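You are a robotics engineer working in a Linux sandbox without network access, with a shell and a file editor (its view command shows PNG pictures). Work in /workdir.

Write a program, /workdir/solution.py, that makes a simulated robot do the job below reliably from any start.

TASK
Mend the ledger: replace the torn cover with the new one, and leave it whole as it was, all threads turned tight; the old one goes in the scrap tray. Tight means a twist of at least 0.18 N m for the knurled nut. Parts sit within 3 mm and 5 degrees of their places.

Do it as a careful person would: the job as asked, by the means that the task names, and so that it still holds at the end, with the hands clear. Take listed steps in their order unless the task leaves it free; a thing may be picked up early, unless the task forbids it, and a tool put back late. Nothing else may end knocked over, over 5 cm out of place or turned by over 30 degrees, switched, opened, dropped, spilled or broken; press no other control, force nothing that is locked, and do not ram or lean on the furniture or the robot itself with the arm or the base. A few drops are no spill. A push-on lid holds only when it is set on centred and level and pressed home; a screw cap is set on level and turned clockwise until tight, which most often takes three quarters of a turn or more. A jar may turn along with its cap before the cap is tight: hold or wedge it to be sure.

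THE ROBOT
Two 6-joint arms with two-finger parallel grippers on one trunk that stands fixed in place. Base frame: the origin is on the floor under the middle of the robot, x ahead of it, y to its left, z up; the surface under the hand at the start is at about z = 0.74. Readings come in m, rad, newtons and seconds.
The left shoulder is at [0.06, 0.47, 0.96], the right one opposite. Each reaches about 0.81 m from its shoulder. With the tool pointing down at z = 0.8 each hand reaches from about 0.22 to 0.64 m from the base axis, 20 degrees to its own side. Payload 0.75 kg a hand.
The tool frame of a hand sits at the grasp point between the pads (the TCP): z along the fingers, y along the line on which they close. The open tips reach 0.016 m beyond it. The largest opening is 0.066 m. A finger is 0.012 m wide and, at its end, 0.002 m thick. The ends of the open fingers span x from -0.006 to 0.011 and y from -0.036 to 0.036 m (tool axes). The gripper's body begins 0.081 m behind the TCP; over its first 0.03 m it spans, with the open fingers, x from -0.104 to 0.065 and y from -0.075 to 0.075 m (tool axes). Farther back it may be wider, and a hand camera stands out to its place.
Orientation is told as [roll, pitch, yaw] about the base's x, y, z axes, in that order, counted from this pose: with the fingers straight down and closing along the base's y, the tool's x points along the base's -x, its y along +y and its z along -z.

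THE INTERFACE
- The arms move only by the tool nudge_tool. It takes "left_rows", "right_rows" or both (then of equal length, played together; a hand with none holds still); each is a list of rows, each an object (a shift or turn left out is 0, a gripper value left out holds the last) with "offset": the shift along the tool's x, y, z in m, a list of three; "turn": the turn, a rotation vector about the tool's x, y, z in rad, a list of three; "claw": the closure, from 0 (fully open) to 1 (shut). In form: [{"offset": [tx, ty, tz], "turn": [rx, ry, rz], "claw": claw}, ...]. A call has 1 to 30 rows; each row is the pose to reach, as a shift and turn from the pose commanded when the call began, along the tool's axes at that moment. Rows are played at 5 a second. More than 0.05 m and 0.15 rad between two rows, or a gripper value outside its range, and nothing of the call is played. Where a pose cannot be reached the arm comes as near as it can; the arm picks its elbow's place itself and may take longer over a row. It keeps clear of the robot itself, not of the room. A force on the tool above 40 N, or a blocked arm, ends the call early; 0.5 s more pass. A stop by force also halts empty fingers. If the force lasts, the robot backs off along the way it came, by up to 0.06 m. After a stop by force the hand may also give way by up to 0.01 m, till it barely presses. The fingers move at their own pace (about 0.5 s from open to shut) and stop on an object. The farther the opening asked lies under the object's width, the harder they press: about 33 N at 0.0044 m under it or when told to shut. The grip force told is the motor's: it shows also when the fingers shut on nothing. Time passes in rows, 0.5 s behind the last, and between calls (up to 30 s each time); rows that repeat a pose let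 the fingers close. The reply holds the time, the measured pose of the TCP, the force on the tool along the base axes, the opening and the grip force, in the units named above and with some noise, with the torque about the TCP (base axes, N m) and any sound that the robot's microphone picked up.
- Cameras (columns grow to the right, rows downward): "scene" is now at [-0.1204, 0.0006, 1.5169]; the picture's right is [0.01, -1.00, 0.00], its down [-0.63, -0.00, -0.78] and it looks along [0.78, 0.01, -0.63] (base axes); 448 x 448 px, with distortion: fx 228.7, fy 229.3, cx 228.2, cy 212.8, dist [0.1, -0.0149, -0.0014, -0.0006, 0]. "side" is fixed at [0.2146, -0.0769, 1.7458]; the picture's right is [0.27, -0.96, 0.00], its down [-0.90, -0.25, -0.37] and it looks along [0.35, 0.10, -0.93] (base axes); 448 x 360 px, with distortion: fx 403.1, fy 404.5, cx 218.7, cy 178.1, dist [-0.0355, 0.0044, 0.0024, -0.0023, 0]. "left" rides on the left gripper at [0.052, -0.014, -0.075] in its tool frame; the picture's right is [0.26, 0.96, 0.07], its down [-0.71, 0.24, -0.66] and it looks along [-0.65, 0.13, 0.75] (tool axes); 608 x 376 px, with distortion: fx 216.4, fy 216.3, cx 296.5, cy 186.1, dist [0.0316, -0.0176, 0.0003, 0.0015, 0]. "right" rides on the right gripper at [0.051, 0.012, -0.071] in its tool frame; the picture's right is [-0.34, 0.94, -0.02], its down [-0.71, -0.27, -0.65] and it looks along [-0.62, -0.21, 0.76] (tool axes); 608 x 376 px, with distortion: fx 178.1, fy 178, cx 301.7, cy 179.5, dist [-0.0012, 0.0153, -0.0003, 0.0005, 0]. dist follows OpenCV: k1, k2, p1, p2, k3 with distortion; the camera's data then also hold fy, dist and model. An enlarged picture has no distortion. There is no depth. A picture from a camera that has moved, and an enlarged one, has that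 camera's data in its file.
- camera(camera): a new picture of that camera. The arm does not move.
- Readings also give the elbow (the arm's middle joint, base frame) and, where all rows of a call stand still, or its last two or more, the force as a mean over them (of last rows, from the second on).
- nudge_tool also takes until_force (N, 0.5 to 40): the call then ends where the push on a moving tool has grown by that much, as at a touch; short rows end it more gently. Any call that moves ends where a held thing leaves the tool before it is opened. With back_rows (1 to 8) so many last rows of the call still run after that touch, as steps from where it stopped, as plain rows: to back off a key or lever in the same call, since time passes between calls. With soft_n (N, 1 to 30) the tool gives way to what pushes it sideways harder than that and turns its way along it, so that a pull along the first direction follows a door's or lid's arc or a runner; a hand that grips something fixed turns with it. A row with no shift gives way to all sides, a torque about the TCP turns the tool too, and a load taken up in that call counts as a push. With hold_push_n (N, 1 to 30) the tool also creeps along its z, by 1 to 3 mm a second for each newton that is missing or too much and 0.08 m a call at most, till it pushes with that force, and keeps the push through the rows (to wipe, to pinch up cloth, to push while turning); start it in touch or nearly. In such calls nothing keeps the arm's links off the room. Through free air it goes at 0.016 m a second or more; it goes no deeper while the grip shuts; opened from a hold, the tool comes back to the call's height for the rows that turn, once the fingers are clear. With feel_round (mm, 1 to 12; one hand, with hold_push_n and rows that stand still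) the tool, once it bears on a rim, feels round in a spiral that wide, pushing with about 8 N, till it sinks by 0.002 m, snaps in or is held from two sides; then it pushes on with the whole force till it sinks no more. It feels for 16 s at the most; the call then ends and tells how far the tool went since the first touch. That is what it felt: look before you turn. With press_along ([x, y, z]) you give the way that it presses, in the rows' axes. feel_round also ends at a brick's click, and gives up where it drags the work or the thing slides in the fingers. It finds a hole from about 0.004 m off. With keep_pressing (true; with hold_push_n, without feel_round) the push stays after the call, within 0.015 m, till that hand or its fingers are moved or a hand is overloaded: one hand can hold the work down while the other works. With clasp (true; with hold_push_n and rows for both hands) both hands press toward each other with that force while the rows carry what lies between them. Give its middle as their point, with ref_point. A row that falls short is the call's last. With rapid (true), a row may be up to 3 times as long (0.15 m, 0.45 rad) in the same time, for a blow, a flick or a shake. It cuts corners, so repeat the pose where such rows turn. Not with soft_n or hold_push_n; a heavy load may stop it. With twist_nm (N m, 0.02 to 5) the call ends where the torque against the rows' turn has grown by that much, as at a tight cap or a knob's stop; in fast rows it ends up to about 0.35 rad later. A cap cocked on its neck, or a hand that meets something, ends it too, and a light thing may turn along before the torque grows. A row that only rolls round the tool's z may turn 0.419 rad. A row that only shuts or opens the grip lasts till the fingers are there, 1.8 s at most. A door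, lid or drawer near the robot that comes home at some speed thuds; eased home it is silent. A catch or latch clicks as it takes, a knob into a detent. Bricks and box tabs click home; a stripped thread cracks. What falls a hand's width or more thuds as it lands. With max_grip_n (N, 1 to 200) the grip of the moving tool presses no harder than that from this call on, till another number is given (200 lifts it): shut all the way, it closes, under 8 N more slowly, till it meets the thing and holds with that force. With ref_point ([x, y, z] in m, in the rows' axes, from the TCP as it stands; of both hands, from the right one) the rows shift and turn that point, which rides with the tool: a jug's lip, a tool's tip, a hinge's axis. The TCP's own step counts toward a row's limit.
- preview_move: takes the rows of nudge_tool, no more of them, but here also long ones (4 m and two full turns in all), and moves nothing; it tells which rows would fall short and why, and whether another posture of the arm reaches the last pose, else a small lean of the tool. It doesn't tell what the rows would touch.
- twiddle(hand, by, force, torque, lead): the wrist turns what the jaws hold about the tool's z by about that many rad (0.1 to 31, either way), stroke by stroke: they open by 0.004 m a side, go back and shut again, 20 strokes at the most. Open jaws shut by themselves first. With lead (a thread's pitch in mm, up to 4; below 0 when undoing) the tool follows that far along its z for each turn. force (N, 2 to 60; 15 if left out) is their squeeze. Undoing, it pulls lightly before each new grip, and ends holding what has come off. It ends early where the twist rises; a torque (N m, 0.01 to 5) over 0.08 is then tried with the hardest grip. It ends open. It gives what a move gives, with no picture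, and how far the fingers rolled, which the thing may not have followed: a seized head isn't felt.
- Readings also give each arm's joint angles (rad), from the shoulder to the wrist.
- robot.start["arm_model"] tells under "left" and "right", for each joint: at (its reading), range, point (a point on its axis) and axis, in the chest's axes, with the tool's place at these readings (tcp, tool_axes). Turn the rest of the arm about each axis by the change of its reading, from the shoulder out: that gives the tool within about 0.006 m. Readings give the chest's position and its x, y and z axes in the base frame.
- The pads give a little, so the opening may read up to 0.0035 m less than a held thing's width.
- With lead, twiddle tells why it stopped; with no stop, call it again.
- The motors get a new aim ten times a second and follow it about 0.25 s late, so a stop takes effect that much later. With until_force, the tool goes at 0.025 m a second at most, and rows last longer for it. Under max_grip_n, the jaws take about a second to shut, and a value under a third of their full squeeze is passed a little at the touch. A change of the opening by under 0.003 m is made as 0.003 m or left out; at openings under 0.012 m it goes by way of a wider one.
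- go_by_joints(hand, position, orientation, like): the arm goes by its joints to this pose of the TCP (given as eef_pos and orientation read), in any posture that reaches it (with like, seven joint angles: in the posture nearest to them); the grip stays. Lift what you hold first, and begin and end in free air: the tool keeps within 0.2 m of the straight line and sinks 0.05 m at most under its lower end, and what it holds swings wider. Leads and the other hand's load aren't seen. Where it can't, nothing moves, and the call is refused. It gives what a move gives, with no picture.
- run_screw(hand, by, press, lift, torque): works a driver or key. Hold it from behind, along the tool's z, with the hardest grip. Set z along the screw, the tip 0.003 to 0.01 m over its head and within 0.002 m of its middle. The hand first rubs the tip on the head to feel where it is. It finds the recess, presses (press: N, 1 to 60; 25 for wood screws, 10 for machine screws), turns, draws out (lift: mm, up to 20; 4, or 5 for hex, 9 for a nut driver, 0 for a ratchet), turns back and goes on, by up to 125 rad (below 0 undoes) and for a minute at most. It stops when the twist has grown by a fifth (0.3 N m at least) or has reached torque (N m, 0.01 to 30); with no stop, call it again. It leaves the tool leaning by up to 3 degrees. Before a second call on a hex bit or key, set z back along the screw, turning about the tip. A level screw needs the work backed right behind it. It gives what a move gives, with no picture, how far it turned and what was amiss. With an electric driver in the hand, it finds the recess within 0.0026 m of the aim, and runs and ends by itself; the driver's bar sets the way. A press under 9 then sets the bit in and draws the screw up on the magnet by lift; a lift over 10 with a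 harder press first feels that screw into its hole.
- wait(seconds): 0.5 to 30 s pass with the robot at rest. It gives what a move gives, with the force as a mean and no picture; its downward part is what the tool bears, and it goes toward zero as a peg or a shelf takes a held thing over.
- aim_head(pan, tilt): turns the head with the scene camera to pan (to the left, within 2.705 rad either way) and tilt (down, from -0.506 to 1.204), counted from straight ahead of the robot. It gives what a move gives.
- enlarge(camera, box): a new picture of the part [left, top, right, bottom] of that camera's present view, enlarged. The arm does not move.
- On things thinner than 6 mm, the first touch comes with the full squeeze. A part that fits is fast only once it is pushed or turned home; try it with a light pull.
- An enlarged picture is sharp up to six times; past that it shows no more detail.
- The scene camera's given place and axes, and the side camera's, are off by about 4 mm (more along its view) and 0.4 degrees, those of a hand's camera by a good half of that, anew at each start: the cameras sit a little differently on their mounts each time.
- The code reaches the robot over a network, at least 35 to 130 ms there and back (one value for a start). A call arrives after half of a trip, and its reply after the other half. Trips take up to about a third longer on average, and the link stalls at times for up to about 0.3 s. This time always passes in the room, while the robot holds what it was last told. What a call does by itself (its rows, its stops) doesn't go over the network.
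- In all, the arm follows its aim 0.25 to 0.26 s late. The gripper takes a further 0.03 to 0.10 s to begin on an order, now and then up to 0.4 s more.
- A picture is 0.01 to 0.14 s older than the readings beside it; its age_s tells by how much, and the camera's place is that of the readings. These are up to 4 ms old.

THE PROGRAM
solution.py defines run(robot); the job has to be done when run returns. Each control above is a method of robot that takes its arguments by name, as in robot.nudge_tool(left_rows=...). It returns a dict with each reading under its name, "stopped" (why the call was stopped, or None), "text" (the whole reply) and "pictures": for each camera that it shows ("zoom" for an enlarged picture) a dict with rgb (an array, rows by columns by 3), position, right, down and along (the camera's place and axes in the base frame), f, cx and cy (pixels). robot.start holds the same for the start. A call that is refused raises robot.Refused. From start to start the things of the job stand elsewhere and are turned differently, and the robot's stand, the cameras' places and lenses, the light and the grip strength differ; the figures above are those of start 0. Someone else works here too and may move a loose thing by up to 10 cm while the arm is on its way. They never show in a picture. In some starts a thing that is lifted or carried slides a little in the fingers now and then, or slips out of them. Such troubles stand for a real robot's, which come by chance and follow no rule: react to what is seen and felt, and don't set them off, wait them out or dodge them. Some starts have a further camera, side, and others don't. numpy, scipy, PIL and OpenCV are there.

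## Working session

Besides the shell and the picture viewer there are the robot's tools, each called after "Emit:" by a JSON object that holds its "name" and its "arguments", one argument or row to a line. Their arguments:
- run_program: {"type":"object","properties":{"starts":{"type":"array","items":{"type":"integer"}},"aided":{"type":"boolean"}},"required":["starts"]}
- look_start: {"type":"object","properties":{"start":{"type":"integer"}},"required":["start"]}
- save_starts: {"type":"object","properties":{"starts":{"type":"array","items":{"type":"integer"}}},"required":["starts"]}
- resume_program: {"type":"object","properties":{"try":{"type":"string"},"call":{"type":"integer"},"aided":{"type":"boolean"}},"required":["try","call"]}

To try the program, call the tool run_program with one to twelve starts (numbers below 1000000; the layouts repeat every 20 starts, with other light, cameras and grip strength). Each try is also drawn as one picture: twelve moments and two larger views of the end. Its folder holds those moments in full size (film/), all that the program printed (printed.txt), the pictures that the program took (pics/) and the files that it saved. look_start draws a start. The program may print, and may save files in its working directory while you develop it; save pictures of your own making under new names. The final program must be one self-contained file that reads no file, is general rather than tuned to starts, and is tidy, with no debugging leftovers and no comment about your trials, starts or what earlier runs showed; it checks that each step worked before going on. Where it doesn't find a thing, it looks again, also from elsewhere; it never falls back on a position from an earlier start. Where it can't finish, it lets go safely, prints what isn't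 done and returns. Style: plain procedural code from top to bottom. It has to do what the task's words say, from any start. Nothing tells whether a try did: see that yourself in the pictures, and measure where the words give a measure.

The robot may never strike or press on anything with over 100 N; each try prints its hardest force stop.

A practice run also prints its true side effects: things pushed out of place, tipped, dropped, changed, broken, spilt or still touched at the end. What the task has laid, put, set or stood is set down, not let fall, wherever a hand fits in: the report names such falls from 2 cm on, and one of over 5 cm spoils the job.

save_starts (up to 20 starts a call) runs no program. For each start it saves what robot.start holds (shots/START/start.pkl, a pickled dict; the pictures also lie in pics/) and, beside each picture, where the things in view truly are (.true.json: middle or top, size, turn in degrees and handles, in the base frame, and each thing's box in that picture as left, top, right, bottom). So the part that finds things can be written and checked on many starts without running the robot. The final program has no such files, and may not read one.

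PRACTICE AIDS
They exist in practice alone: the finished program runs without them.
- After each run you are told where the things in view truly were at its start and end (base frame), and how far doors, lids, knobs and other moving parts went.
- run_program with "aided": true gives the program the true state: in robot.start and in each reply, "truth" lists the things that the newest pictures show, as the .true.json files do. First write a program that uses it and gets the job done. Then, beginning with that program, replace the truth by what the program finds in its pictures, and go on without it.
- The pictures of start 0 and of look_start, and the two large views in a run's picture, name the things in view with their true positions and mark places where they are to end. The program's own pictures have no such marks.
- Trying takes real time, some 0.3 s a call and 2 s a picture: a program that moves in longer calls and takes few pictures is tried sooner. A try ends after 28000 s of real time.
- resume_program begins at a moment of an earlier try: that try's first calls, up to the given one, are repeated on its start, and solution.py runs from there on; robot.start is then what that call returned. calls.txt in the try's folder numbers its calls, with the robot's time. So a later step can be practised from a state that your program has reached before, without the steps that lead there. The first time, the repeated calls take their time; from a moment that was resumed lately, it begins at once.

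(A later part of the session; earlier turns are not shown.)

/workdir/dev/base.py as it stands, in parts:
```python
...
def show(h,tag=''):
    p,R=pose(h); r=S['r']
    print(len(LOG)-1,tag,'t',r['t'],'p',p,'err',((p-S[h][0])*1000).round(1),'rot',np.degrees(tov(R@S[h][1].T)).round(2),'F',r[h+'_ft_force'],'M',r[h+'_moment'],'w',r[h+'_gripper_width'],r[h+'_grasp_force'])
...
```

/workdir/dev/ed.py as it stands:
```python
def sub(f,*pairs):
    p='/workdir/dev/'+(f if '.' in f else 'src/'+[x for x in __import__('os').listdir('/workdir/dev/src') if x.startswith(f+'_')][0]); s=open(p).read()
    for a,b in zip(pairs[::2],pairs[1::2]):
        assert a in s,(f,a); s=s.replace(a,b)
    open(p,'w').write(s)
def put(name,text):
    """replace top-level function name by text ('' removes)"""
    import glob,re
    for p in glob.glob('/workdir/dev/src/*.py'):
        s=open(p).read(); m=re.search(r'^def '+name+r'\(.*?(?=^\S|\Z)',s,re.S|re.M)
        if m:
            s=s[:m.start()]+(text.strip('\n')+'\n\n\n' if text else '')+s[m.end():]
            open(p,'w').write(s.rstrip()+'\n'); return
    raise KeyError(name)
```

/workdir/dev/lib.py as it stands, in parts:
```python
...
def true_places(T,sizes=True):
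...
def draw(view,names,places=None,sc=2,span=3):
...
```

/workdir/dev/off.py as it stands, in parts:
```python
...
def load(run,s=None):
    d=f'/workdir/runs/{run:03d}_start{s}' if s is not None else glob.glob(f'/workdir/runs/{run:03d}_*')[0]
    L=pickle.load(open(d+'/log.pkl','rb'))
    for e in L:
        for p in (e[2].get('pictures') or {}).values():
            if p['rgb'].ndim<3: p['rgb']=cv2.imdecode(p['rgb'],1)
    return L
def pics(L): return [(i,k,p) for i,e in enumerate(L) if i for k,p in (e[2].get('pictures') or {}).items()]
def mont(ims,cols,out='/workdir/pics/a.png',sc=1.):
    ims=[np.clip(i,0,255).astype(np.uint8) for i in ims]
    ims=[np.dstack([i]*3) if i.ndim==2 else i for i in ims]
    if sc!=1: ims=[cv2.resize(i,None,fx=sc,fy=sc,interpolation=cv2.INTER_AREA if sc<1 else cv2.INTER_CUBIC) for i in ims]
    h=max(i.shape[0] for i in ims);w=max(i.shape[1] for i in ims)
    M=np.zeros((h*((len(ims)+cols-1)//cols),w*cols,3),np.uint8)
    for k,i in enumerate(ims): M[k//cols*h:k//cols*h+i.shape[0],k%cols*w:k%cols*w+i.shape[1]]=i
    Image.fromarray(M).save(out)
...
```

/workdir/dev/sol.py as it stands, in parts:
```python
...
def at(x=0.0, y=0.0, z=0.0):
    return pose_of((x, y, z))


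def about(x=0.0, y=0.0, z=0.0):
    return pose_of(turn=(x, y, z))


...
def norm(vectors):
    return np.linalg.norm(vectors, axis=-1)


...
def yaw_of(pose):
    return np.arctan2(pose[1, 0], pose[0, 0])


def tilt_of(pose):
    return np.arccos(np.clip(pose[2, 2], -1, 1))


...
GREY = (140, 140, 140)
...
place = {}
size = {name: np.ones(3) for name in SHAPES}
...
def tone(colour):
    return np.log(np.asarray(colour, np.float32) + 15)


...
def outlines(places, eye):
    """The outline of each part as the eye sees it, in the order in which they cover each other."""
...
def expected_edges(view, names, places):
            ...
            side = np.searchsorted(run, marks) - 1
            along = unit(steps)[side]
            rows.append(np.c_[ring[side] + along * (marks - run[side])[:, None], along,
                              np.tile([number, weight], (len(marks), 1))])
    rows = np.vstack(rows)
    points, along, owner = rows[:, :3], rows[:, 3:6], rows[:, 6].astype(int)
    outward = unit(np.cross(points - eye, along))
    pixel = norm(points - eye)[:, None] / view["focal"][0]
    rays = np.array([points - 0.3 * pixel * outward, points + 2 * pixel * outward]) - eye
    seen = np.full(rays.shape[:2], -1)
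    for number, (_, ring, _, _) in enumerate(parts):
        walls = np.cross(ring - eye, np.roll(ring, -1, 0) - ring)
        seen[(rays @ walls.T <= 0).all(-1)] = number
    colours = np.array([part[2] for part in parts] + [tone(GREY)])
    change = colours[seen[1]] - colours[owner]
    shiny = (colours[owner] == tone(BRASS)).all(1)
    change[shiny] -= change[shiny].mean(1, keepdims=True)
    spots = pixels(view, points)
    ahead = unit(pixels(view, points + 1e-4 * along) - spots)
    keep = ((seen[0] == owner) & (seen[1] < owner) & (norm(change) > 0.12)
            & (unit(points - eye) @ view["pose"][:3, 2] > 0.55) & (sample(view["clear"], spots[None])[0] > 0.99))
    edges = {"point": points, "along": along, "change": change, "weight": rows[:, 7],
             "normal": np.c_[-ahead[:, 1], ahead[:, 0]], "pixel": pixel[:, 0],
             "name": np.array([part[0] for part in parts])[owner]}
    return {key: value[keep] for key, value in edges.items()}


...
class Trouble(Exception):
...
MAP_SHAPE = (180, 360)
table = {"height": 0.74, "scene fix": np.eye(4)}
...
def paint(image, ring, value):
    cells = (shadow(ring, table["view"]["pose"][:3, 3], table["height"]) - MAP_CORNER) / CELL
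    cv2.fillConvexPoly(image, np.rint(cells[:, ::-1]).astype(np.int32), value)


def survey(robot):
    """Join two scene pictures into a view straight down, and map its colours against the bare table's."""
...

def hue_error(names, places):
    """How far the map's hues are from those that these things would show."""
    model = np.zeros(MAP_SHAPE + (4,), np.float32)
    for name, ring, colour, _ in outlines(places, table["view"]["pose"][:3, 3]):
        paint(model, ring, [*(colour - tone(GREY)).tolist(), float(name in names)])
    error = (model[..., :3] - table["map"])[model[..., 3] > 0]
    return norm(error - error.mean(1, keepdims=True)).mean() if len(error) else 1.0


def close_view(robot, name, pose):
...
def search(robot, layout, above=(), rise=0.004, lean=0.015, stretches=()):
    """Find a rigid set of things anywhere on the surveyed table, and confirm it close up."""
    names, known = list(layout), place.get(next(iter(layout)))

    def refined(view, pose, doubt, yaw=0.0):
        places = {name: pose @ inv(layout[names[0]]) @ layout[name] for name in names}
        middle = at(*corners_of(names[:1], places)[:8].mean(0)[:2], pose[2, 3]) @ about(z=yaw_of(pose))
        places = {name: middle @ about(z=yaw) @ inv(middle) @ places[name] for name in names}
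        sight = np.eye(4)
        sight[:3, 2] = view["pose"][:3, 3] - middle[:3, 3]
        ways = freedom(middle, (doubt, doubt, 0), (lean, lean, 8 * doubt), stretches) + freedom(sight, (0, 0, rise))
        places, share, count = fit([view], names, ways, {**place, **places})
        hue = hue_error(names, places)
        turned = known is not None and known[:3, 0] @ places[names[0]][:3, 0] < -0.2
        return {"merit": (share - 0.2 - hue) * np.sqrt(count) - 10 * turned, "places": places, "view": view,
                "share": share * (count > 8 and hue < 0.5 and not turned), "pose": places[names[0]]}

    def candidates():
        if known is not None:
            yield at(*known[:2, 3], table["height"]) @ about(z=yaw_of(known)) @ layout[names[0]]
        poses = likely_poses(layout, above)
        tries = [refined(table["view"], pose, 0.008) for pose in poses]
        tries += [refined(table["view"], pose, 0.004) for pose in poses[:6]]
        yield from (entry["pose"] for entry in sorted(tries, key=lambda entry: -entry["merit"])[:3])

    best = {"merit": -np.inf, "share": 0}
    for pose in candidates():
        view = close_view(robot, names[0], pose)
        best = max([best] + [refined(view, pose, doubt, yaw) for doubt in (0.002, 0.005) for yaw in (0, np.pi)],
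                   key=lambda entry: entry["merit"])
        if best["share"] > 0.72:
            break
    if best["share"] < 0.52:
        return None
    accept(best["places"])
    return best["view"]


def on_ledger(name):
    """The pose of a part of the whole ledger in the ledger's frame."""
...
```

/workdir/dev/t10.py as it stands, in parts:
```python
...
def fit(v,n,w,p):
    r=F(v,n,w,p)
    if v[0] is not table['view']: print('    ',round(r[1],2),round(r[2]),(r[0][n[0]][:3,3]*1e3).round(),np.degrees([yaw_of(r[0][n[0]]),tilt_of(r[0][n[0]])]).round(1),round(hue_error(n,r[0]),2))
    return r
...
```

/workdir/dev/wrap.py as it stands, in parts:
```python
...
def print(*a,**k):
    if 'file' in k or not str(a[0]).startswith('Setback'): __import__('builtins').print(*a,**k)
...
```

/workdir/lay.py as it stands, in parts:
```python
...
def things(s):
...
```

```bash
cd /workdir/dev; cat > e.py <<'E'
from ed import *
put('hue_error','''
def hue_error(names, places, swap=False):
    """How far the map's hues are from those that these things would show, if need be with the covers swapped."""
    alias = {"torn": "new", "new": "torn"} if swap else {}
    places = {alias.get(name, name): pose for name, pose in places.items()}
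    model = np.zeros(MAP_SHAPE + (4,), np.float32)
    for name, ring, colour, _ in outlines(places, table["view"]["pose"][:3, 3]):
        paint(model, ring, [*(colour - tone(GREY)).tolist(), float(alias.get(name, name) in names)])
    error = (model[..., :3] - table["map"])[model[..., 3] > 0]
    return norm(error - error.mean(1, keepdims=True)).mean() if len(error) else 1.0
''')
sub('f','''doubt, yaw=0.0):''','''doubt, yaw=0.0, extent=1.0):''','''fit([view], names, ways, {**place, **places})''','''fit([view], names, np.multiply(ways, extent), {**place, **places})''',
'''        return {"merit": (share - 0.2 - hue) * np.sqrt(count) - 10 * turned, "places": places, "view": view,
                "share": share * (count > 8 and hue < 0.5 and not turned), "pose": places[names[0]]}
''','''        wrong = turned or count < 8 or hue > min(0.5, hue_error(names, places, swap=True) + 0.02)
        return {"merit": (share - 0.2 - hue) * np.sqrt(count) - 10 * wrong, "places": places, "view": view,
                "share": share * (not wrong), "pose": places[names[0]]}

    def ranked(tries):
        return sorted(tries, key=lambda entry: -entry["merit"])
''','''sorted(tries, key=lambda entry: -entry["merit"])[:3])''','''ranked(tries)[:3])''',
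'''        best = max([best] + [refined(view, pose, doubt, yaw) for doubt in (0.002, 0.005) for yaw in (0, np.pi)],
                   key=lambda entry: entry["merit"])
''','''        tries = [refined(view, pose, doubt, yaw) for doubt in (0.002, 0.005) for yaw in (0, np.pi)]
        for extent in (0.6, 0.3):
            tries.append(refined(view, ranked(tries)[0]["pose"], 0.003, extent=extent))
        best = ranked([best] + tries)[0]
''','''            yield at(*known[:2, 3], table["height"]) @ about(z=yaw_of(known)) @ layout[names[0]]
''','''            yield at(*known[:2, 3], min(known[2, 3], table["height"] + rise)) @ about(z=yaw_of(known))
''')
sub('t10.py','''round(hue_error(n,r[0]),2)''','''round(hue_error(n,r[0]),2),round(hue_error(n,r[0],True),2)''')
E
python e.py; python t10.py | grep -v " 0. \]\| 0.\]" > /tmp/o1 & python t5.py > /tmp/o2; wait; cat /tmp/o1; cut -c1-110 /tmp/o2
```

```text
0 [542. 329. 741.] 0.7355727616135447
     0.79 198 [532. 326. 751.] [176.1   1.1] 0.08 0.42
     0.39 128 [515. 179. 758.] [-4.   1.7] 0.11 0.43
     0.79 198 [532. 326. 751.] [176.1   1.1] 0.08 0.42
     0.43 127 [532. 188. 738.] [-4.5  0.2] 0.11 0.42
     0.8 200 [531. 326. 751.] [176.1   1.1] 0.08 0.42
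     0.8 198 [532. 326. 751.] [176.1   1.1] 0.08 0.42
True -0.001574709400797153 0.017793443468040904
14 [580. 281. 739.] 0.7361213712465376
     0.68 155 [578. 281. 743.] [158.2   0.8] 0.08 0.42
     0.4 100 [500. 149. 774.] [-22.4   3.6] 0.11 0.42
     0.68 155 [577. 281. 744.] [158.3   0.8] 0.08 0.42
     0.43 100 [532. 164. 740.] [-21.9   0.7] 0.11 0.42
     0.68 154 [577. 281. 744.] [158.3   0.8] 0.08 0.42
     0.68 154 [577. 281. 744.] [158.3   0.8] 0.08 0.42
     0.68 154 [577. 281. 743.] [158.2   0.8] 0.08 0.42
     0.39 100 [514. 156. 759.] [-22.1   2.1] 0.11 0.42
     0.68 154 [577. 281. 744.] [158.3   0.8] 0.08 0.42
     0.44 99 [514. 155. 758.] [-20.5   3.6] 0.11 0.42
     0.68 154 [577. 281. 744.] [158.3   0.8] 0.08 0.42
     0.68 154 [577. 281. 744.] [158.3   0.8] 0.08 0.42
     0.68 155 [577. 281. 743.] [158.2   0.8] 0.08 0.42
     0.41 100 [526. 161. 747.] [-21.9   1.1] 0.11 0.41
     0.68 154 [578. 281. 743.] [158.3   0.8] 0.08 0.42
     0.45 100 [533. 165. 739.] [-21.9   0.7] 0.11 0.42
     0.68 155 [577. 281. 744.] [158.3   0.8] 0.08 0.42
     0.68 155 [577. 281. 744.] [158.3   0.8] 0.08 0.42
     0.49 87 [ 433. -162.  761.] [178.5   1.7] 0.28 0.43
     0.39 120 [ 415. -286.  793.] [-2.9  9.2] 0.26 0.26
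     0.61 86 [ 442. -165.  749.] [179.1   2.7] 0.27 0.43
     1.0 109 [ 465. -288.  734.] [-1.6  0.1] 0.24 0.75
     0.5 88 [ 437. -163.  756.] [178.5   0.8] 0.28 0.43
     0.51 88 [ 441. -165.  749.] [179.1   2.8] 0.27 0.43
True -0.016666151197471862 0.007706411162446636
4 [404. 471. 741.] 0.7366114598164817
     0.92 102 [401. 472. 751.] [-151.7    0.1] 0.07 0.44
     0.28 80 [442. 327. 792.] [27.6  6.6] 0.12 0.44
     0.93 102 [401. 473. 751.] [-151.7    0.1] 0.08 0.44
     0.34 107 [477. 333. 759.] [28.4  3.5] 0.13 0.44
     0.92 102 [401. 473. 751.] [-151.7    0.1] 0.08 0.44
     0.9 102 [401. 473. 751.] [-151.7    0.1] 0.07 0.44
True -0.0069673087535810085 0.015051320589912764
5 [444. 269. 741.] 0.7368169201238233
     0.68 138 [444. 270. 738.] [-161.7    1. ] 0.12 0.45
     0.33 102 [465. 123. 774.] [18.6  3. ] 0.15 0.47
     0.67 138 [444. 270. 738.] [-161.7    1. ] 0.12 0.45
     0.3 102 [465. 123. 774.] [18.8  2.8] 0.15 0.47
     0.66 139 [444. 270. 738.] [-161.7    1. ] 0.12 0.45
     0.68 140 [444. 271. 738.] [-161.7    1. ] 0.12 0.45
     0.68 138 [444. 270. 738.] [-161.7    1. ] 0.12 0.45
     0.3 102 [465. 123. 774.] [18.7  2.9] 0.15 0.47
     0.67 138 [444. 270. 738.] [-161.7    1. ] 0.12 0.45
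     0.32 98 [483. 127. 751.] [18.6  1.8] 0.15 0.47
     0.69 140 [432. 267. 753.] [-161.3    1.1] 0.12 0.46
     0.69 140 [431. 267. 754.] [-161.3    1.1] 0.12 0.46
     0.27 87 [377. 191. 726.] [-72.    6.4] 0.18 0.48
     0.26 176 [509. 236. 746.] [108.2   1.6] 0.18 0.49
     0.25 87 [377. 191. 725.] [-71.9   7.3] 0.18 0.48
     0.23 172 [524. 245. 739.] [108.1   3.7] 0.18 0.49
     0.42 116 [380. 192. 726.] [-71.8   4.5] 0.18 0.48
     0.42 117 [379. 191. 727.] [-71.7   4.3] 0.18 0.48
     0.77 12 [ 515. -241.  726.] [-166.7    5.3] 0.24 0.77
     0.08 64 [ 549. -387.  726.] [13.1  3.7] 0.2 0.12
     0.3 156 [ 510. -242.  727.] [-167.     3.9] 0.27 0.68
     0.05 56 [ 551. -386.  724.] [12.4  2.3] 0.2 0.1
     0.57 7 [ 515. -241.  726.] [-166.7    5.2] 0.24 0.77
     0.5 6 [ 515. -241.  726.] [-166.7    5.4] 0.23 0.77
True -0.014791971520729613 0.01964942732045838
12 [520. 294. 744.] 0.7399521581763324
     0.95 211 [516. 292. 744.] [171.6   0.3] 0.09 0.4
     0.64 150 [523. 177. 713.] [-9.5  3.6] 0.11 0.42
     0.95 211 [516. 292. 744.] [171.5   0.3] 0.09 0.4
     0.65 150 [523. 177. 713.] [-9.6  3.7] 0.11 0.41
     0.95 211 [516. 292. 744.] [171.6   0.3] 0.09 0.4
     0.95 211 [516. 292. 743.] [171.6   0.3] 0.09 0.4
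True -0.02689507439392083 0.004488556404911415
18 [490. 212. 740.] 0.7364766112020383
     0.81 194 [488. 213. 746.] [150.6   0.9] 0.09 0.44
     0.45 110 [413.  86. 748.] [-29.4   1.5] 0.12 0.44
     0.81 194 [488. 213. 746.] [150.6   0.9] 0.09 0.44
     0.59 140 [437. 104. 727.] [-30.9   3.6] 0.11 0.44
     0.81 194 [487. 213. 746.] [150.6   0.9] 0.09 0.44
     0.81 194 [487. 213. 746.] [150.6   0.9] 0.09 0.44
True -0.029148506110033293 0.010292831764319388
0 | 1 [-7. 14. -0.] -0.4 | 3 [-4. 10. -9.] -0.4 | 1 [-13.  10.   1.] 0.1[(390, 0.7), (46, 0.9), (51, 0.9)] 16
1 | 3 [  1.   6. -10.] 0.2 | 1 [  8.   1. -15.] 0.4 | 1 [-5.  7. -8.] -0.3[(57, 1.0), (41, 0.6), (60, 1.0)] 17
2 | 1 [  7.  -0. -10.] -0.2 | 1 [ 10.   2. -15.] 0.4 | 1 [ 5.  5. -7.] 179.7[(12, 0.7), (9, 0.6)] 8
3 | 1 [10.  6. -5.] 0.2 | 1 [11.  4. -5.] 0.6 | 1 [ 1.  9. -1.] -179.7[(269, 0.7), (46, 0.9), (47, 0.9)] 8
4 | 1 [11.  5. -8.] -0.3 | 3 [ 9.  4. -5.] -0.2 | 1 [14.  4. -4.] 0.4[(29, 0.8), (43, 0.8)] 10
5 | 1 [-2. -5.  5.] -0.1 | 3 [-6. 24.  7.] 4.8 | 1 [-9. -6.  8.] -180.0[(18, 0.6), (21, 0.6)] 7
6 | 1 [14. -6. -7.] -0.0 | 1 [11. -6. -5.] -0.1 | 1 [10.  5. -7.] 0.7[(38, 0.9), (41, 0.9)] 8
7 | 1 [-14.  11.  11.] 0.1 | 1 [-5.  7.  0.] 1.2 | 1 [-25.   0.  10.] -179.9[(305, 0.6), (62, 1.0), (12, 0.7),
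8 | 1 [-9. -1.  8.] 0.4 | 1 [-10.   3.   7.] 0.4 | 1 [-18.  -6.  10.] 0.1[(27, 0.6), (47, 0.9), (48, 0.9)] 7
9 | 1 [4. 2. 5.] 0.7 | 1 [5. 0. 5.] 0.6 | 1 [-5. -2.  5.] 0.1[(48, 1.0), (49, 1.0), (112, 0.6), (9, 0.6), (75,
10 | 1 [ 2. -7.  2.] -0.4 | FAIL | 1 [ 6. -1.  4.] 179.7[(43, 0.9), (45, 1.0)] 9
11 | 1 [ 6. -1. -5.] -0.2 | 1 [ 6. -3. -3.] 0.6 | 1 [ 5. -2. -6.] -179.5[(314, 0.7), (57, 1.0), (57, 1.0), (64
12 | 1 [-2. -5.  1.] -0.4 | 1 [-2. -3. -2.] -0.3 | 1 [-2. -8.  0.] 0.3[(467, 0.7)] 9
13 | 1 [ 4. -5. -3.] -0.2 | 1 [ 4. -6. -2.] -0.2 | 1 [-1. -7. -3.] -179.7[(15, 0.6), (33, 0.6), (9, 0.7), (19,
14 | 1 [ 10.  -1. -12.] -0.3 | FAIL | 1 [ 6. -1. -9.] -0.0[(22, 0.7), (25, 0.7)] 7
15 | 1 [5. 7. 8.] 0.6 | 1 [ 6.  3. 10.] 0.3 | 1 [2. 1. 9.] 0.3[(45, 0.9), (184, 0.6), (48, 0.9)] 8
16 | 1 [ 6.  7. -6.] 0.3 | 1 [ 12.   2. -11.] 0.3 | 1 [ 3.  8. -6.] 0.5[(39, 0.8), (42, 0.8), (63, 0.7)] 8
17 | 1 [ 9. -5.  3.] -0.6 | 1 [  5. -12.   3.] -0.3 | 1 [ 5. -9.  3.] 179.3[(195, 0.6), (42, 1.0), (50, 0.9)] 
18 | 3 [-4.  1.  7.] 0.5 | FAIL | 1 [-8. -2.  8.] -0.4[(9, 0.6)] 11
19 | 3 [-6.  5. -4.] 0.0 | 1 [  3.   6. -11.] 1.0 | 1 [-13.   2.  -4.] -179.9[(31, 0.8), (37, 0.8)] 9
22 | 1 [ 11. -10.  -9.] -0.3 | 1 [16. -5. -9.] 0.3 | 1 [ 4. -5. -7.] -0.1[(58, 1.1), (22, 0.6), (67, 1.0)] 7
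25 | 1 [8. 9. 4.] 0.2 | 1 [ 2. 12. 11.] 0.4 | 1 [6. 7. 8.] -179.8[(44, 0.9), (52, 0.9)] 7
```

```bash
cd /workdir/dev; cat > e.py <<'E'
from ed import *
put('hue_error','''
def hue_error(names, places):
    """How far the map's hues are from those that these things would show."""
    model = np.zeros(MAP_SHAPE + (4,), np.float32)
    for name, ring, colour, _ in outlines(places, table["view"]["pose"][:3, 3]):
        paint(model, ring, [*(colour - tone(GREY)).tolist(), float(name in names)])
    error = (model[..., :3] - table["map"])[model[..., 3] > 0]
    return norm(error - error.mean(1, keepdims=True)).mean() if len(error) else 1.0
''')
sub('f','''        turned = known is not None and known[:3, 0] @ places[names[0]][:3, 0] < -0.2
        wrong = turned or count < 8 or hue > min(0.5, hue_error(names, places, swap=True) + 0.02)
''','''        turned = known is not None and known[:3, 0] @ found[:3, 0] < -0.2
        mistaken = twin is not None and norm(twin[:3, 3] - found[:3, 3]) < 0.03
        wrong = turned or mistaken or count < 8 or hue > 0.5
''','''        hue = hue_error(names, places)
''','''        found, hue = places[names[0]], hue_error(names, places)
''','''"pose": places[names[0]]}''','''"pose": found}''',
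'''place.get(next(iter(layout)))
''','''place.get(next(iter(layout)))
    twin = place.get({"torn": "new", "new": "torn"}.get(names[0]))
''')
sub('t10.py',''',round(hue_error(n,r[0],True),2)''','')
E
python e.py; python t10.py | grep "^[TF]" > /tmp/o1 & python t5.py > /tmp/o2; wait; cat /tmp/o1; sed 's/\[(.*//' /tmp/o2
```

```text
True -0.001574709400797153 0.017793443468040904
True -0.016666151197471862 0.007706411162446636
True -0.0069673087535810085 0.015051320589912764
True -0.014791971520729613 0.01964942732045838
True -0.02689507439392083 0.004488556404911415
True -0.029148506110033293 0.010292831764319388
0 | 1 [-7. 14. -0.] -0.4 | 3 [-4. 10. -9.] -0.4 | 1 [-13.  10.   1.] 0.1
1 | 3 [  1.   6. -10.] 0.2 | 1 [  8.   1. -15.] 0.4 | 1 [-5.  7. -8.] -0.3
2 | 1 [  7.  -0. -10.] -0.2 | 1 [ 10.   2. -15.] 0.4 | 1 [ 5.  5. -7.] 179.7
3 | 1 [10.  6. -5.] 0.2 | 1 [11.  4. -5.] 0.6 | 1 [ 1.  9. -1.] -179.7
4 | 1 [11.  5. -8.] -0.3 | 3 [ 9.  4. -5.] -0.2 | 1 [14.  4. -4.] 0.4
5 | 1 [-2. -5.  5.] -0.1 | 3 [-6. 24.  7.] 4.8 | 1 [-9. -6.  8.] -180.0
6 | 1 [14. -6. -7.] -0.0 | 1 [11. -6. -5.] -0.1 | 1 [10.  5. -7.] 0.7
7 | 1 [-14.  11.  11.] 0.1 | 1 [-5.  7.  0.] 1.2 | 1 [-25.   0.  10.] -179.9
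8 | 1 [-9. -1.  8.] 0.4 | 1 [-10.   3.   7.] 0.4 | 1 [-18.  -6.  10.] 0.1
9 | 1 [4. 2. 5.] 0.7 | 1 [5. 0. 5.] 0.6 | 1 [-5. -2.  5.] 0.1
10 | 1 [ 2. -7.  2.] -0.4 | 3 [ 4. -8. -0.] -0.1 | 1 [ 6. -1.  4.] 179.7
11 | 1 [ 6. -1. -5.] -0.2 | 1 [ 6. -3. -3.] 0.6 | 1 [ 5. -2. -6.] -179.5
12 | 1 [-2. -5.  1.] -0.4 | 1 [-2. -3. -2.] -0.3 | 1 [-2. -8.  0.] 0.3
13 | 1 [ 4. -5. -3.] -0.2 | 1 [ 4. -6. -2.] -0.2 | 1 [-1. -7. -3.] -179.7
14 | 1 [ 10.  -1. -12.] -0.3 | 1 [ 12.  -5. -15.] 0.4 | 1 [ 6. -1. -9.] -0.0
15 | 1 [5. 7. 8.] 0.6 | 1 [ 6.  3. 10.] 0.3 | 1 [2. 1. 9.] 0.3
16 | 1 [ 6.  7. -6.] 0.3 | 1 [ 12.   2. -11.] 0.3 | 1 [ 3.  8. -6.] 0.5
17 | 1 [ 9. -5.  3.] -0.6 | 1 [  5. -12.   3.] -0.3 | 1 [ 5. -9.  3.] 179.3
18 | 3 [-4.  1.  7.] 0.5 | 3 [-6.  1.  6.] -0.3 | 1 [-8. -2.  8.] -0.4
19 | 3 [-6.  5. -4.] 0.0 | 1 [  3.   6. -11.] 1.0 | 1 [-13.   2.  -4.] -179.9
22 | 1 [ 11. -10.  -9.] -0.3 | 1 [16. -5. -9.] 0.3 | 1 [ 4. -5. -7.] -0.1
25 | 1 [8. 9. 4.] 0.2 | 1 [ 2. 12. 11.] 0.4 | 1 [6. 7. 8.] -179.8
```

```bash
cd /workdir/dev; cat > t11.py <<'E'
from lib import *
class Fake:
    def __init__(s,P): s.P=P; s.next=0
    def camera(s,camera): return {'pictures':{'scene':s.P[0][2]}}
    def enlarge(s,camera,box): s.n+=1; return {'pictures':{'zoom':s.P[s.next or s.n][2]}}
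F=sol.fit
def fit(v,n,w,p):
    r=F(v,n,w,p)
    if v[0] is not table['view'] and n==['new']: print('    ',round(r[1],2),round(r[2]),(r[0][n[0]][:3,3]*1e3).round(),np.degrees([yaw_of(r[0][n[0]]),tilt_of(r[0][n[0]])]).round(1),round(hue_error(n,r[0]),2))
    return r
sol.fit=fit
ims=[]
for s in [int(a) for a in sys.argv[1:]]:
    L=load(4 if s<10 else 9,s); P=pics(L); T=true_places(L[P[0][0]][2]['truth'])
    for n in size: size[n]=np.ones(3)
    place.clear(); r=Fake(P); r.n=0; survey(r)
    r.next=3; search(r,{n:on_ledger(n) for n in book},rise=0,stretches=[(.04,)*3]); size['new']=size['torn']
    r.next=4; v=search(r,{'new':at()},book,lean=0); print(T['new'][:3,3],np.degrees(yaw_of(T['new'])))
    ims.append(draw(v,['new'],sc=2))
mont(ims,2)
E
python t11.py 5
```

```text
     0.68 72 [ 493. -222.  740.] [1.2 0. ] 0.03
     0.14 68 [490. -81. 741.] [-178.9    0. ] 0.6
     0.68 72 [ 493. -222.  740.] [1.3 0. ] 0.03
     0.17 68 [491. -81. 739.] [-178.7    0. ] 0.61
     0.68 72 [ 493. -222.  740.] [1.3 0. ] 0.03
     0.68 72 [ 493. -222.  740.] [1.3 0. ] 0.03
     0.68 72 [ 493. -222.  740.] [1.2 0. ] 0.03
     0.16 68 [490. -81. 741.] [-178.9    0. ] 0.6
     0.68 72 [ 493. -222.  740.] [1.3 0. ] 0.03
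     0.17 68 [491. -81. 739.] [-178.7    0. ] 0.61
     0.68 72 [ 493. -222.  740.] [1.3 0. ] 0.03
     0.68 72 [ 493. -222.  740.] [1.3 0. ] 0.03
     0.44 50 [ 471. -195.  739.] [5.8 0. ] 0.07
     0.06 6 [454. -52. 740.] [-172.8    0. ] 0.06
     0.66 48 [ 489. -193.  739.] [5.7 0. ] 0.06
     0.3 5 [453. -51. 740.] [-173.7    0. ] 0.05
     0.81 48 [ 490. -193.  739.] [5.8 0. ] 0.06
     0.81 48 [ 490. -193.  739.] [5.8 0. ] 0.06
[ 0.4962 -0.217   0.7318] 1.0
```

View /workdir/pics/a.png

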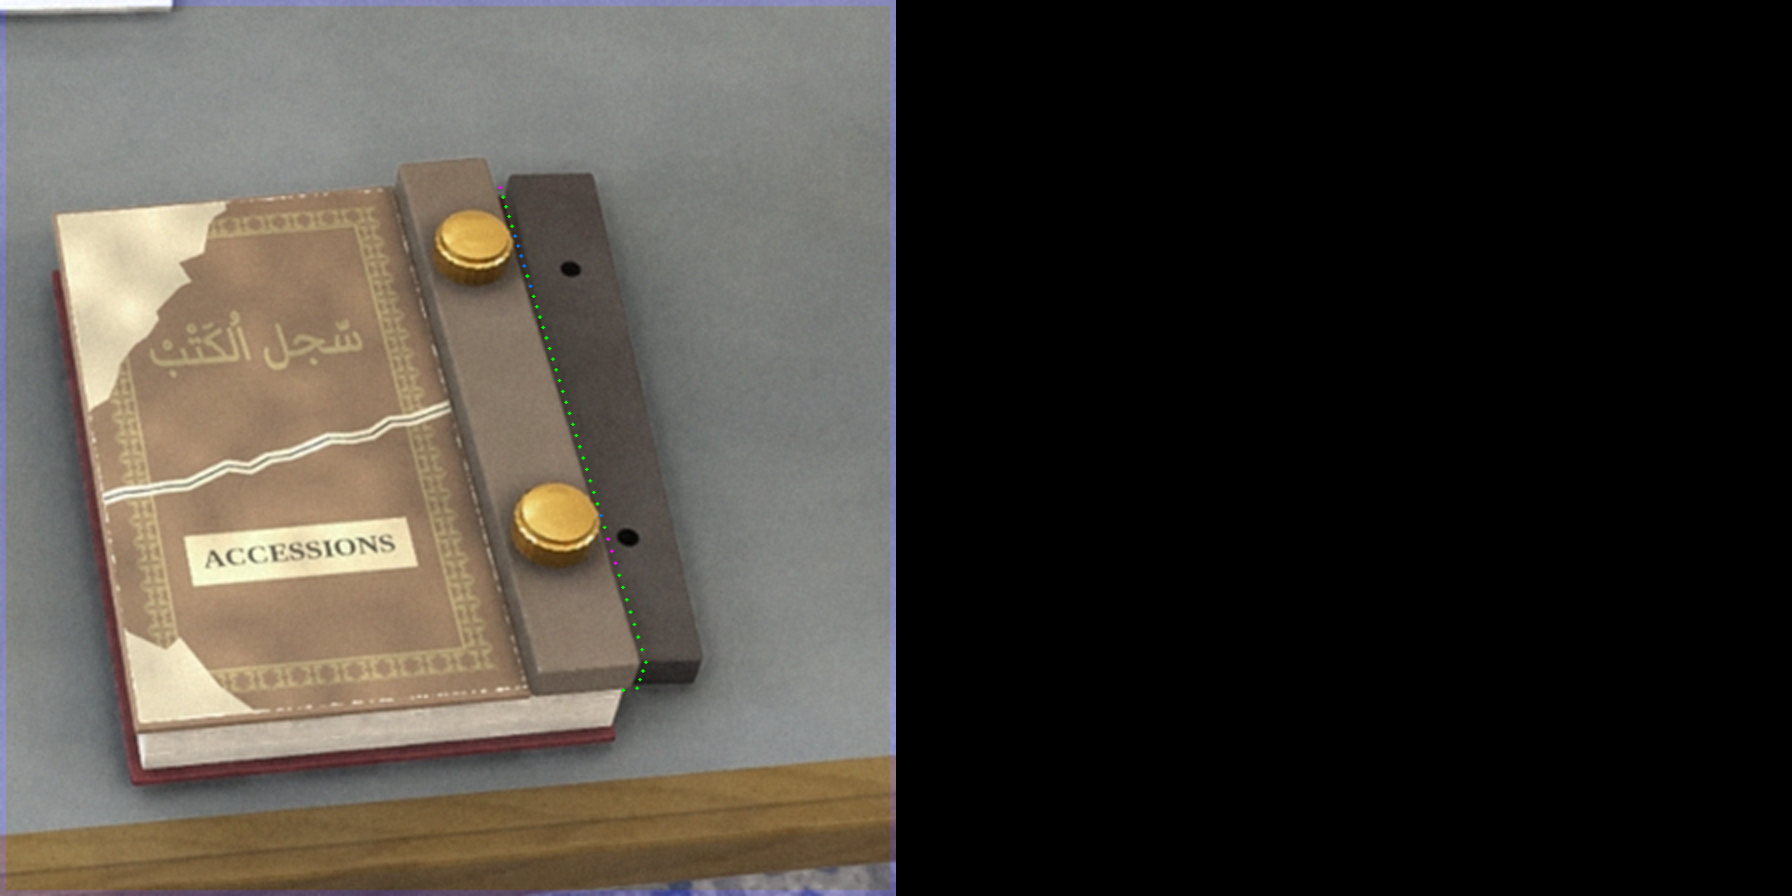

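```bash
cd /workdir/dev; cat > e.py <<'E'
from ed import *
sub('c','''np.array([points - 0.3 * pixel * outward, points + 2 * pixel * outward]) - eye''','''np.array([points + step * pixel * outward for step in (-0.3, 2, -3.5)]) - eye''',
'''    keep = ((seen[0] == owner) & (seen[1] < owner) & (norm(change) > 0.12)
''','''    things = np.array([part[0] for part in parts])
    sliver = (seen[2] > owner) & ~np.isin(things[seen[2]], list(names))
    keep = ((seen[0] == owner) & (seen[1] < owner) & ~sliver & (norm(change) > 0.12)
''','''"normal": np.c_[-ahead[:, 1], ahead[:, 0]], "pixel": pixel[:, 0],
             "name": np.array([part[0] for part in parts])[owner]}''','''"normal": np.c_[-ahead[:, 1], ahead[:, 0]], "pixel": pixel[:, 0], "name": things[owner]}''')
E
python e.py; python t5.py 0 1 2 3 4 5 6 7 8 9 10 > /tmp/o1 & python t5.py 11 12 13 14 15 16 17 18 19 22 25 > /tmp/o2; wait; cat /tmp/o1 /tmp/o2 | sed 's/\[(.*//' ; grep -B3 -A3 "TROUBLE" /workdir/runs/028_start18/dbg.txt | cut -c1-170 | head -60
```

```text
0 | 1 [-7. 14. -0.] -0.4 | 3 [-4. 10. -9.] -0.4 | 1 [-13.  10.   1.] 0.1
1 | 3 [  1.   6. -10.] 0.2 | 1 [  8.   1. -15.] 0.4 | 1 [-5.  7. -8.] -0.3
2 | 1 [  7.  -0. -10.] -0.2 | 1 [ 10.   2. -14.] 0.3 | 1 [ 5.  5. -7.] 179.7
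3 | 1 [10.  6. -5.] 0.2 | 1 [11.  4. -5.] 0.6 | 1 [ 1.  9. -1.] -179.7
4 | 1 [11.  5. -8.] -0.3 | 3 [ 9.  4. -5.] -0.2 | 1 [14.  4. -4.] 0.4
5 | 1 [-2. -5.  5.] -0.1 | 3 [-3. -5.  8.] 0.3 | 1 [-9. -6.  8.] -180.0
6 | 1 [14. -6. -7.] -0.0 | 1 [11. -6. -5.] -0.1 | 1 [10.  5. -7.] 0.7
7 | 1 [-14.  11.  11.] 0.1 | 1 [-5.  7. -0.] 1.2 | 1 [-25.   0.  10.] -179.9
8 | 1 [-9. -1.  8.] 0.4 | 1 [-10.   3.   7.] 0.4 | 1 [-18.  -6.  10.] 0.1
9 | 1 [4. 2. 5.] 0.7 | 1 [5. 0. 5.] 0.6 | 1 [-5. -2.  5.] 0.1
10 | 1 [ 2. -7.  2.] -0.4 | 3 [ 4. -8. -0.] -0.1 | 1 [ 6. -1.  4.] 179.7
11 | 1 [ 6. -1. -5.] -0.2 | 1 [ 6. -3. -3.] 0.6 | 1 [ 5. -2. -6.] -179.5
12 | 1 [-2. -5.  1.] -0.4 | 1 [-2. -3. -2.] -0.3 | 1 [-2. -8.  0.] 0.3
13 | 1 [ 4. -5. -3.] -0.2 | 1 [ 4. -6. -2.] -0.2 | 1 [-1. -7. -3.] -179.7
14 | 1 [ 10.  -1. -12.] -0.3 | 1 [ 12.  -5. -15.] 0.4 | 1 [ 6. -1. -9.] -0.0
15 | 1 [5. 7. 8.] 0.6 | 1 [ 6.  3. 10.] 0.3 | 1 [2. 1. 9.] 0.3
16 | 1 [ 6.  7. -6.] 0.3 | 1 [ 12.   2. -11.] 0.3 | 1 [ 3.  8. -6.] 0.5
17 | 1 [ 9. -5.  3.] -0.6 | 1 [  5. -12.   3.] -0.3 | 1 [ 5. -9.  3.] 179.3
18 | 3 [-4.  1.  7.] 0.5 | 3 [-6.  1.  6.] -0.3 | 1 [-8. -2.  8.] -0.4
19 | 3 [-6.  5. -4.] 0.0 | 1 [  3.   6. -11.] 1.0 | 1 [-13.   2.  -4.] -179.9
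22 | 1 [ 11. -10.  -9.] -0.3 | 1 [16. -5. -9.] 0.3 | 1 [ 4. -5. -7.] -0.1
25 | 1 [8. 9. 4.] 0.2 | 1 [ 2. 12. 11.] 0.4 | 1 [6. 7. 8.] -179.8
268 t383   fit nut1 1.00 8 d [-0.7  0.  -0.4] [ 0.  0. -0.] -> [ 501.  -285.7  788.9] -24.7 0.1
271 t386   fit ledger+ 0.32 74 d [ 1.9 -4.9 12.9] [-5.1 -0.   0.3] -> [ 445.  -265.1  749.9] -24.4 4.9
275 t394   fit nut1 0.84 16 d [ 0.7 -0.6 -0.2] [ 0.  0. -0.] -> [ 501.6 -286.6  789.1] -24.7 0.1
277 t401 TROUBLE the fingers don't have the second nut attempt>take_nut_off>unscrew>stroke>check_grip
280 t406 STEP take_nut_off nut1
287 t410   fit ledger+ 0.58 218 d [-11.2  -3.4  -0.7] [ 0.4  0.2 -2.7] -> [ 434.2 -259.   735.8] -27.5 0.4
287 t410   fit ledger+ 0.55 224 d [5.2 5.5 0.9] [-0.1  0.1 -3. ] -> [ 492.  -147.8  737.4] 152.2 0.1
--
487 t694   fit nut0 0.78 14 d [ 0.6 -1.6 -1.5] [0. 0. 0.] -> [ 328.2 -302.7  734.9] 0.0 0.0
494 t704   fit tip0 0.82 5 d [-1.2  0.8  0.3] [0. 0. 0.] -> [ 379.6 -233.2  783.5] -27.8 0.0
501 t712   fit nut0 0.40 8 d [ 0.4 -0.2  0. ] [0. 0. 0.] -> [ 379.6 -235.5  832.5] 3.0 0.6
501 t712 TROUBLE the first nut isn't where it should be attempt>put_nut_on>set_nut_on>see_brass
510 t726 STEP put_nut_on nut0
518 t732   fit ledger+ 0.71 249 d [ 1.2 -0.8 -0.7] [ 0.   0.1 -0. ] -> [ 435.  -263.1  735.8] -27.8 0.1
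518 t732   fit ledger+ 0.34 245 d [-0.5  4.   0.2] [-0.1 -0.2  0. ] -> [ 492.2 -152.9  736.7] 152.3 0.3
```

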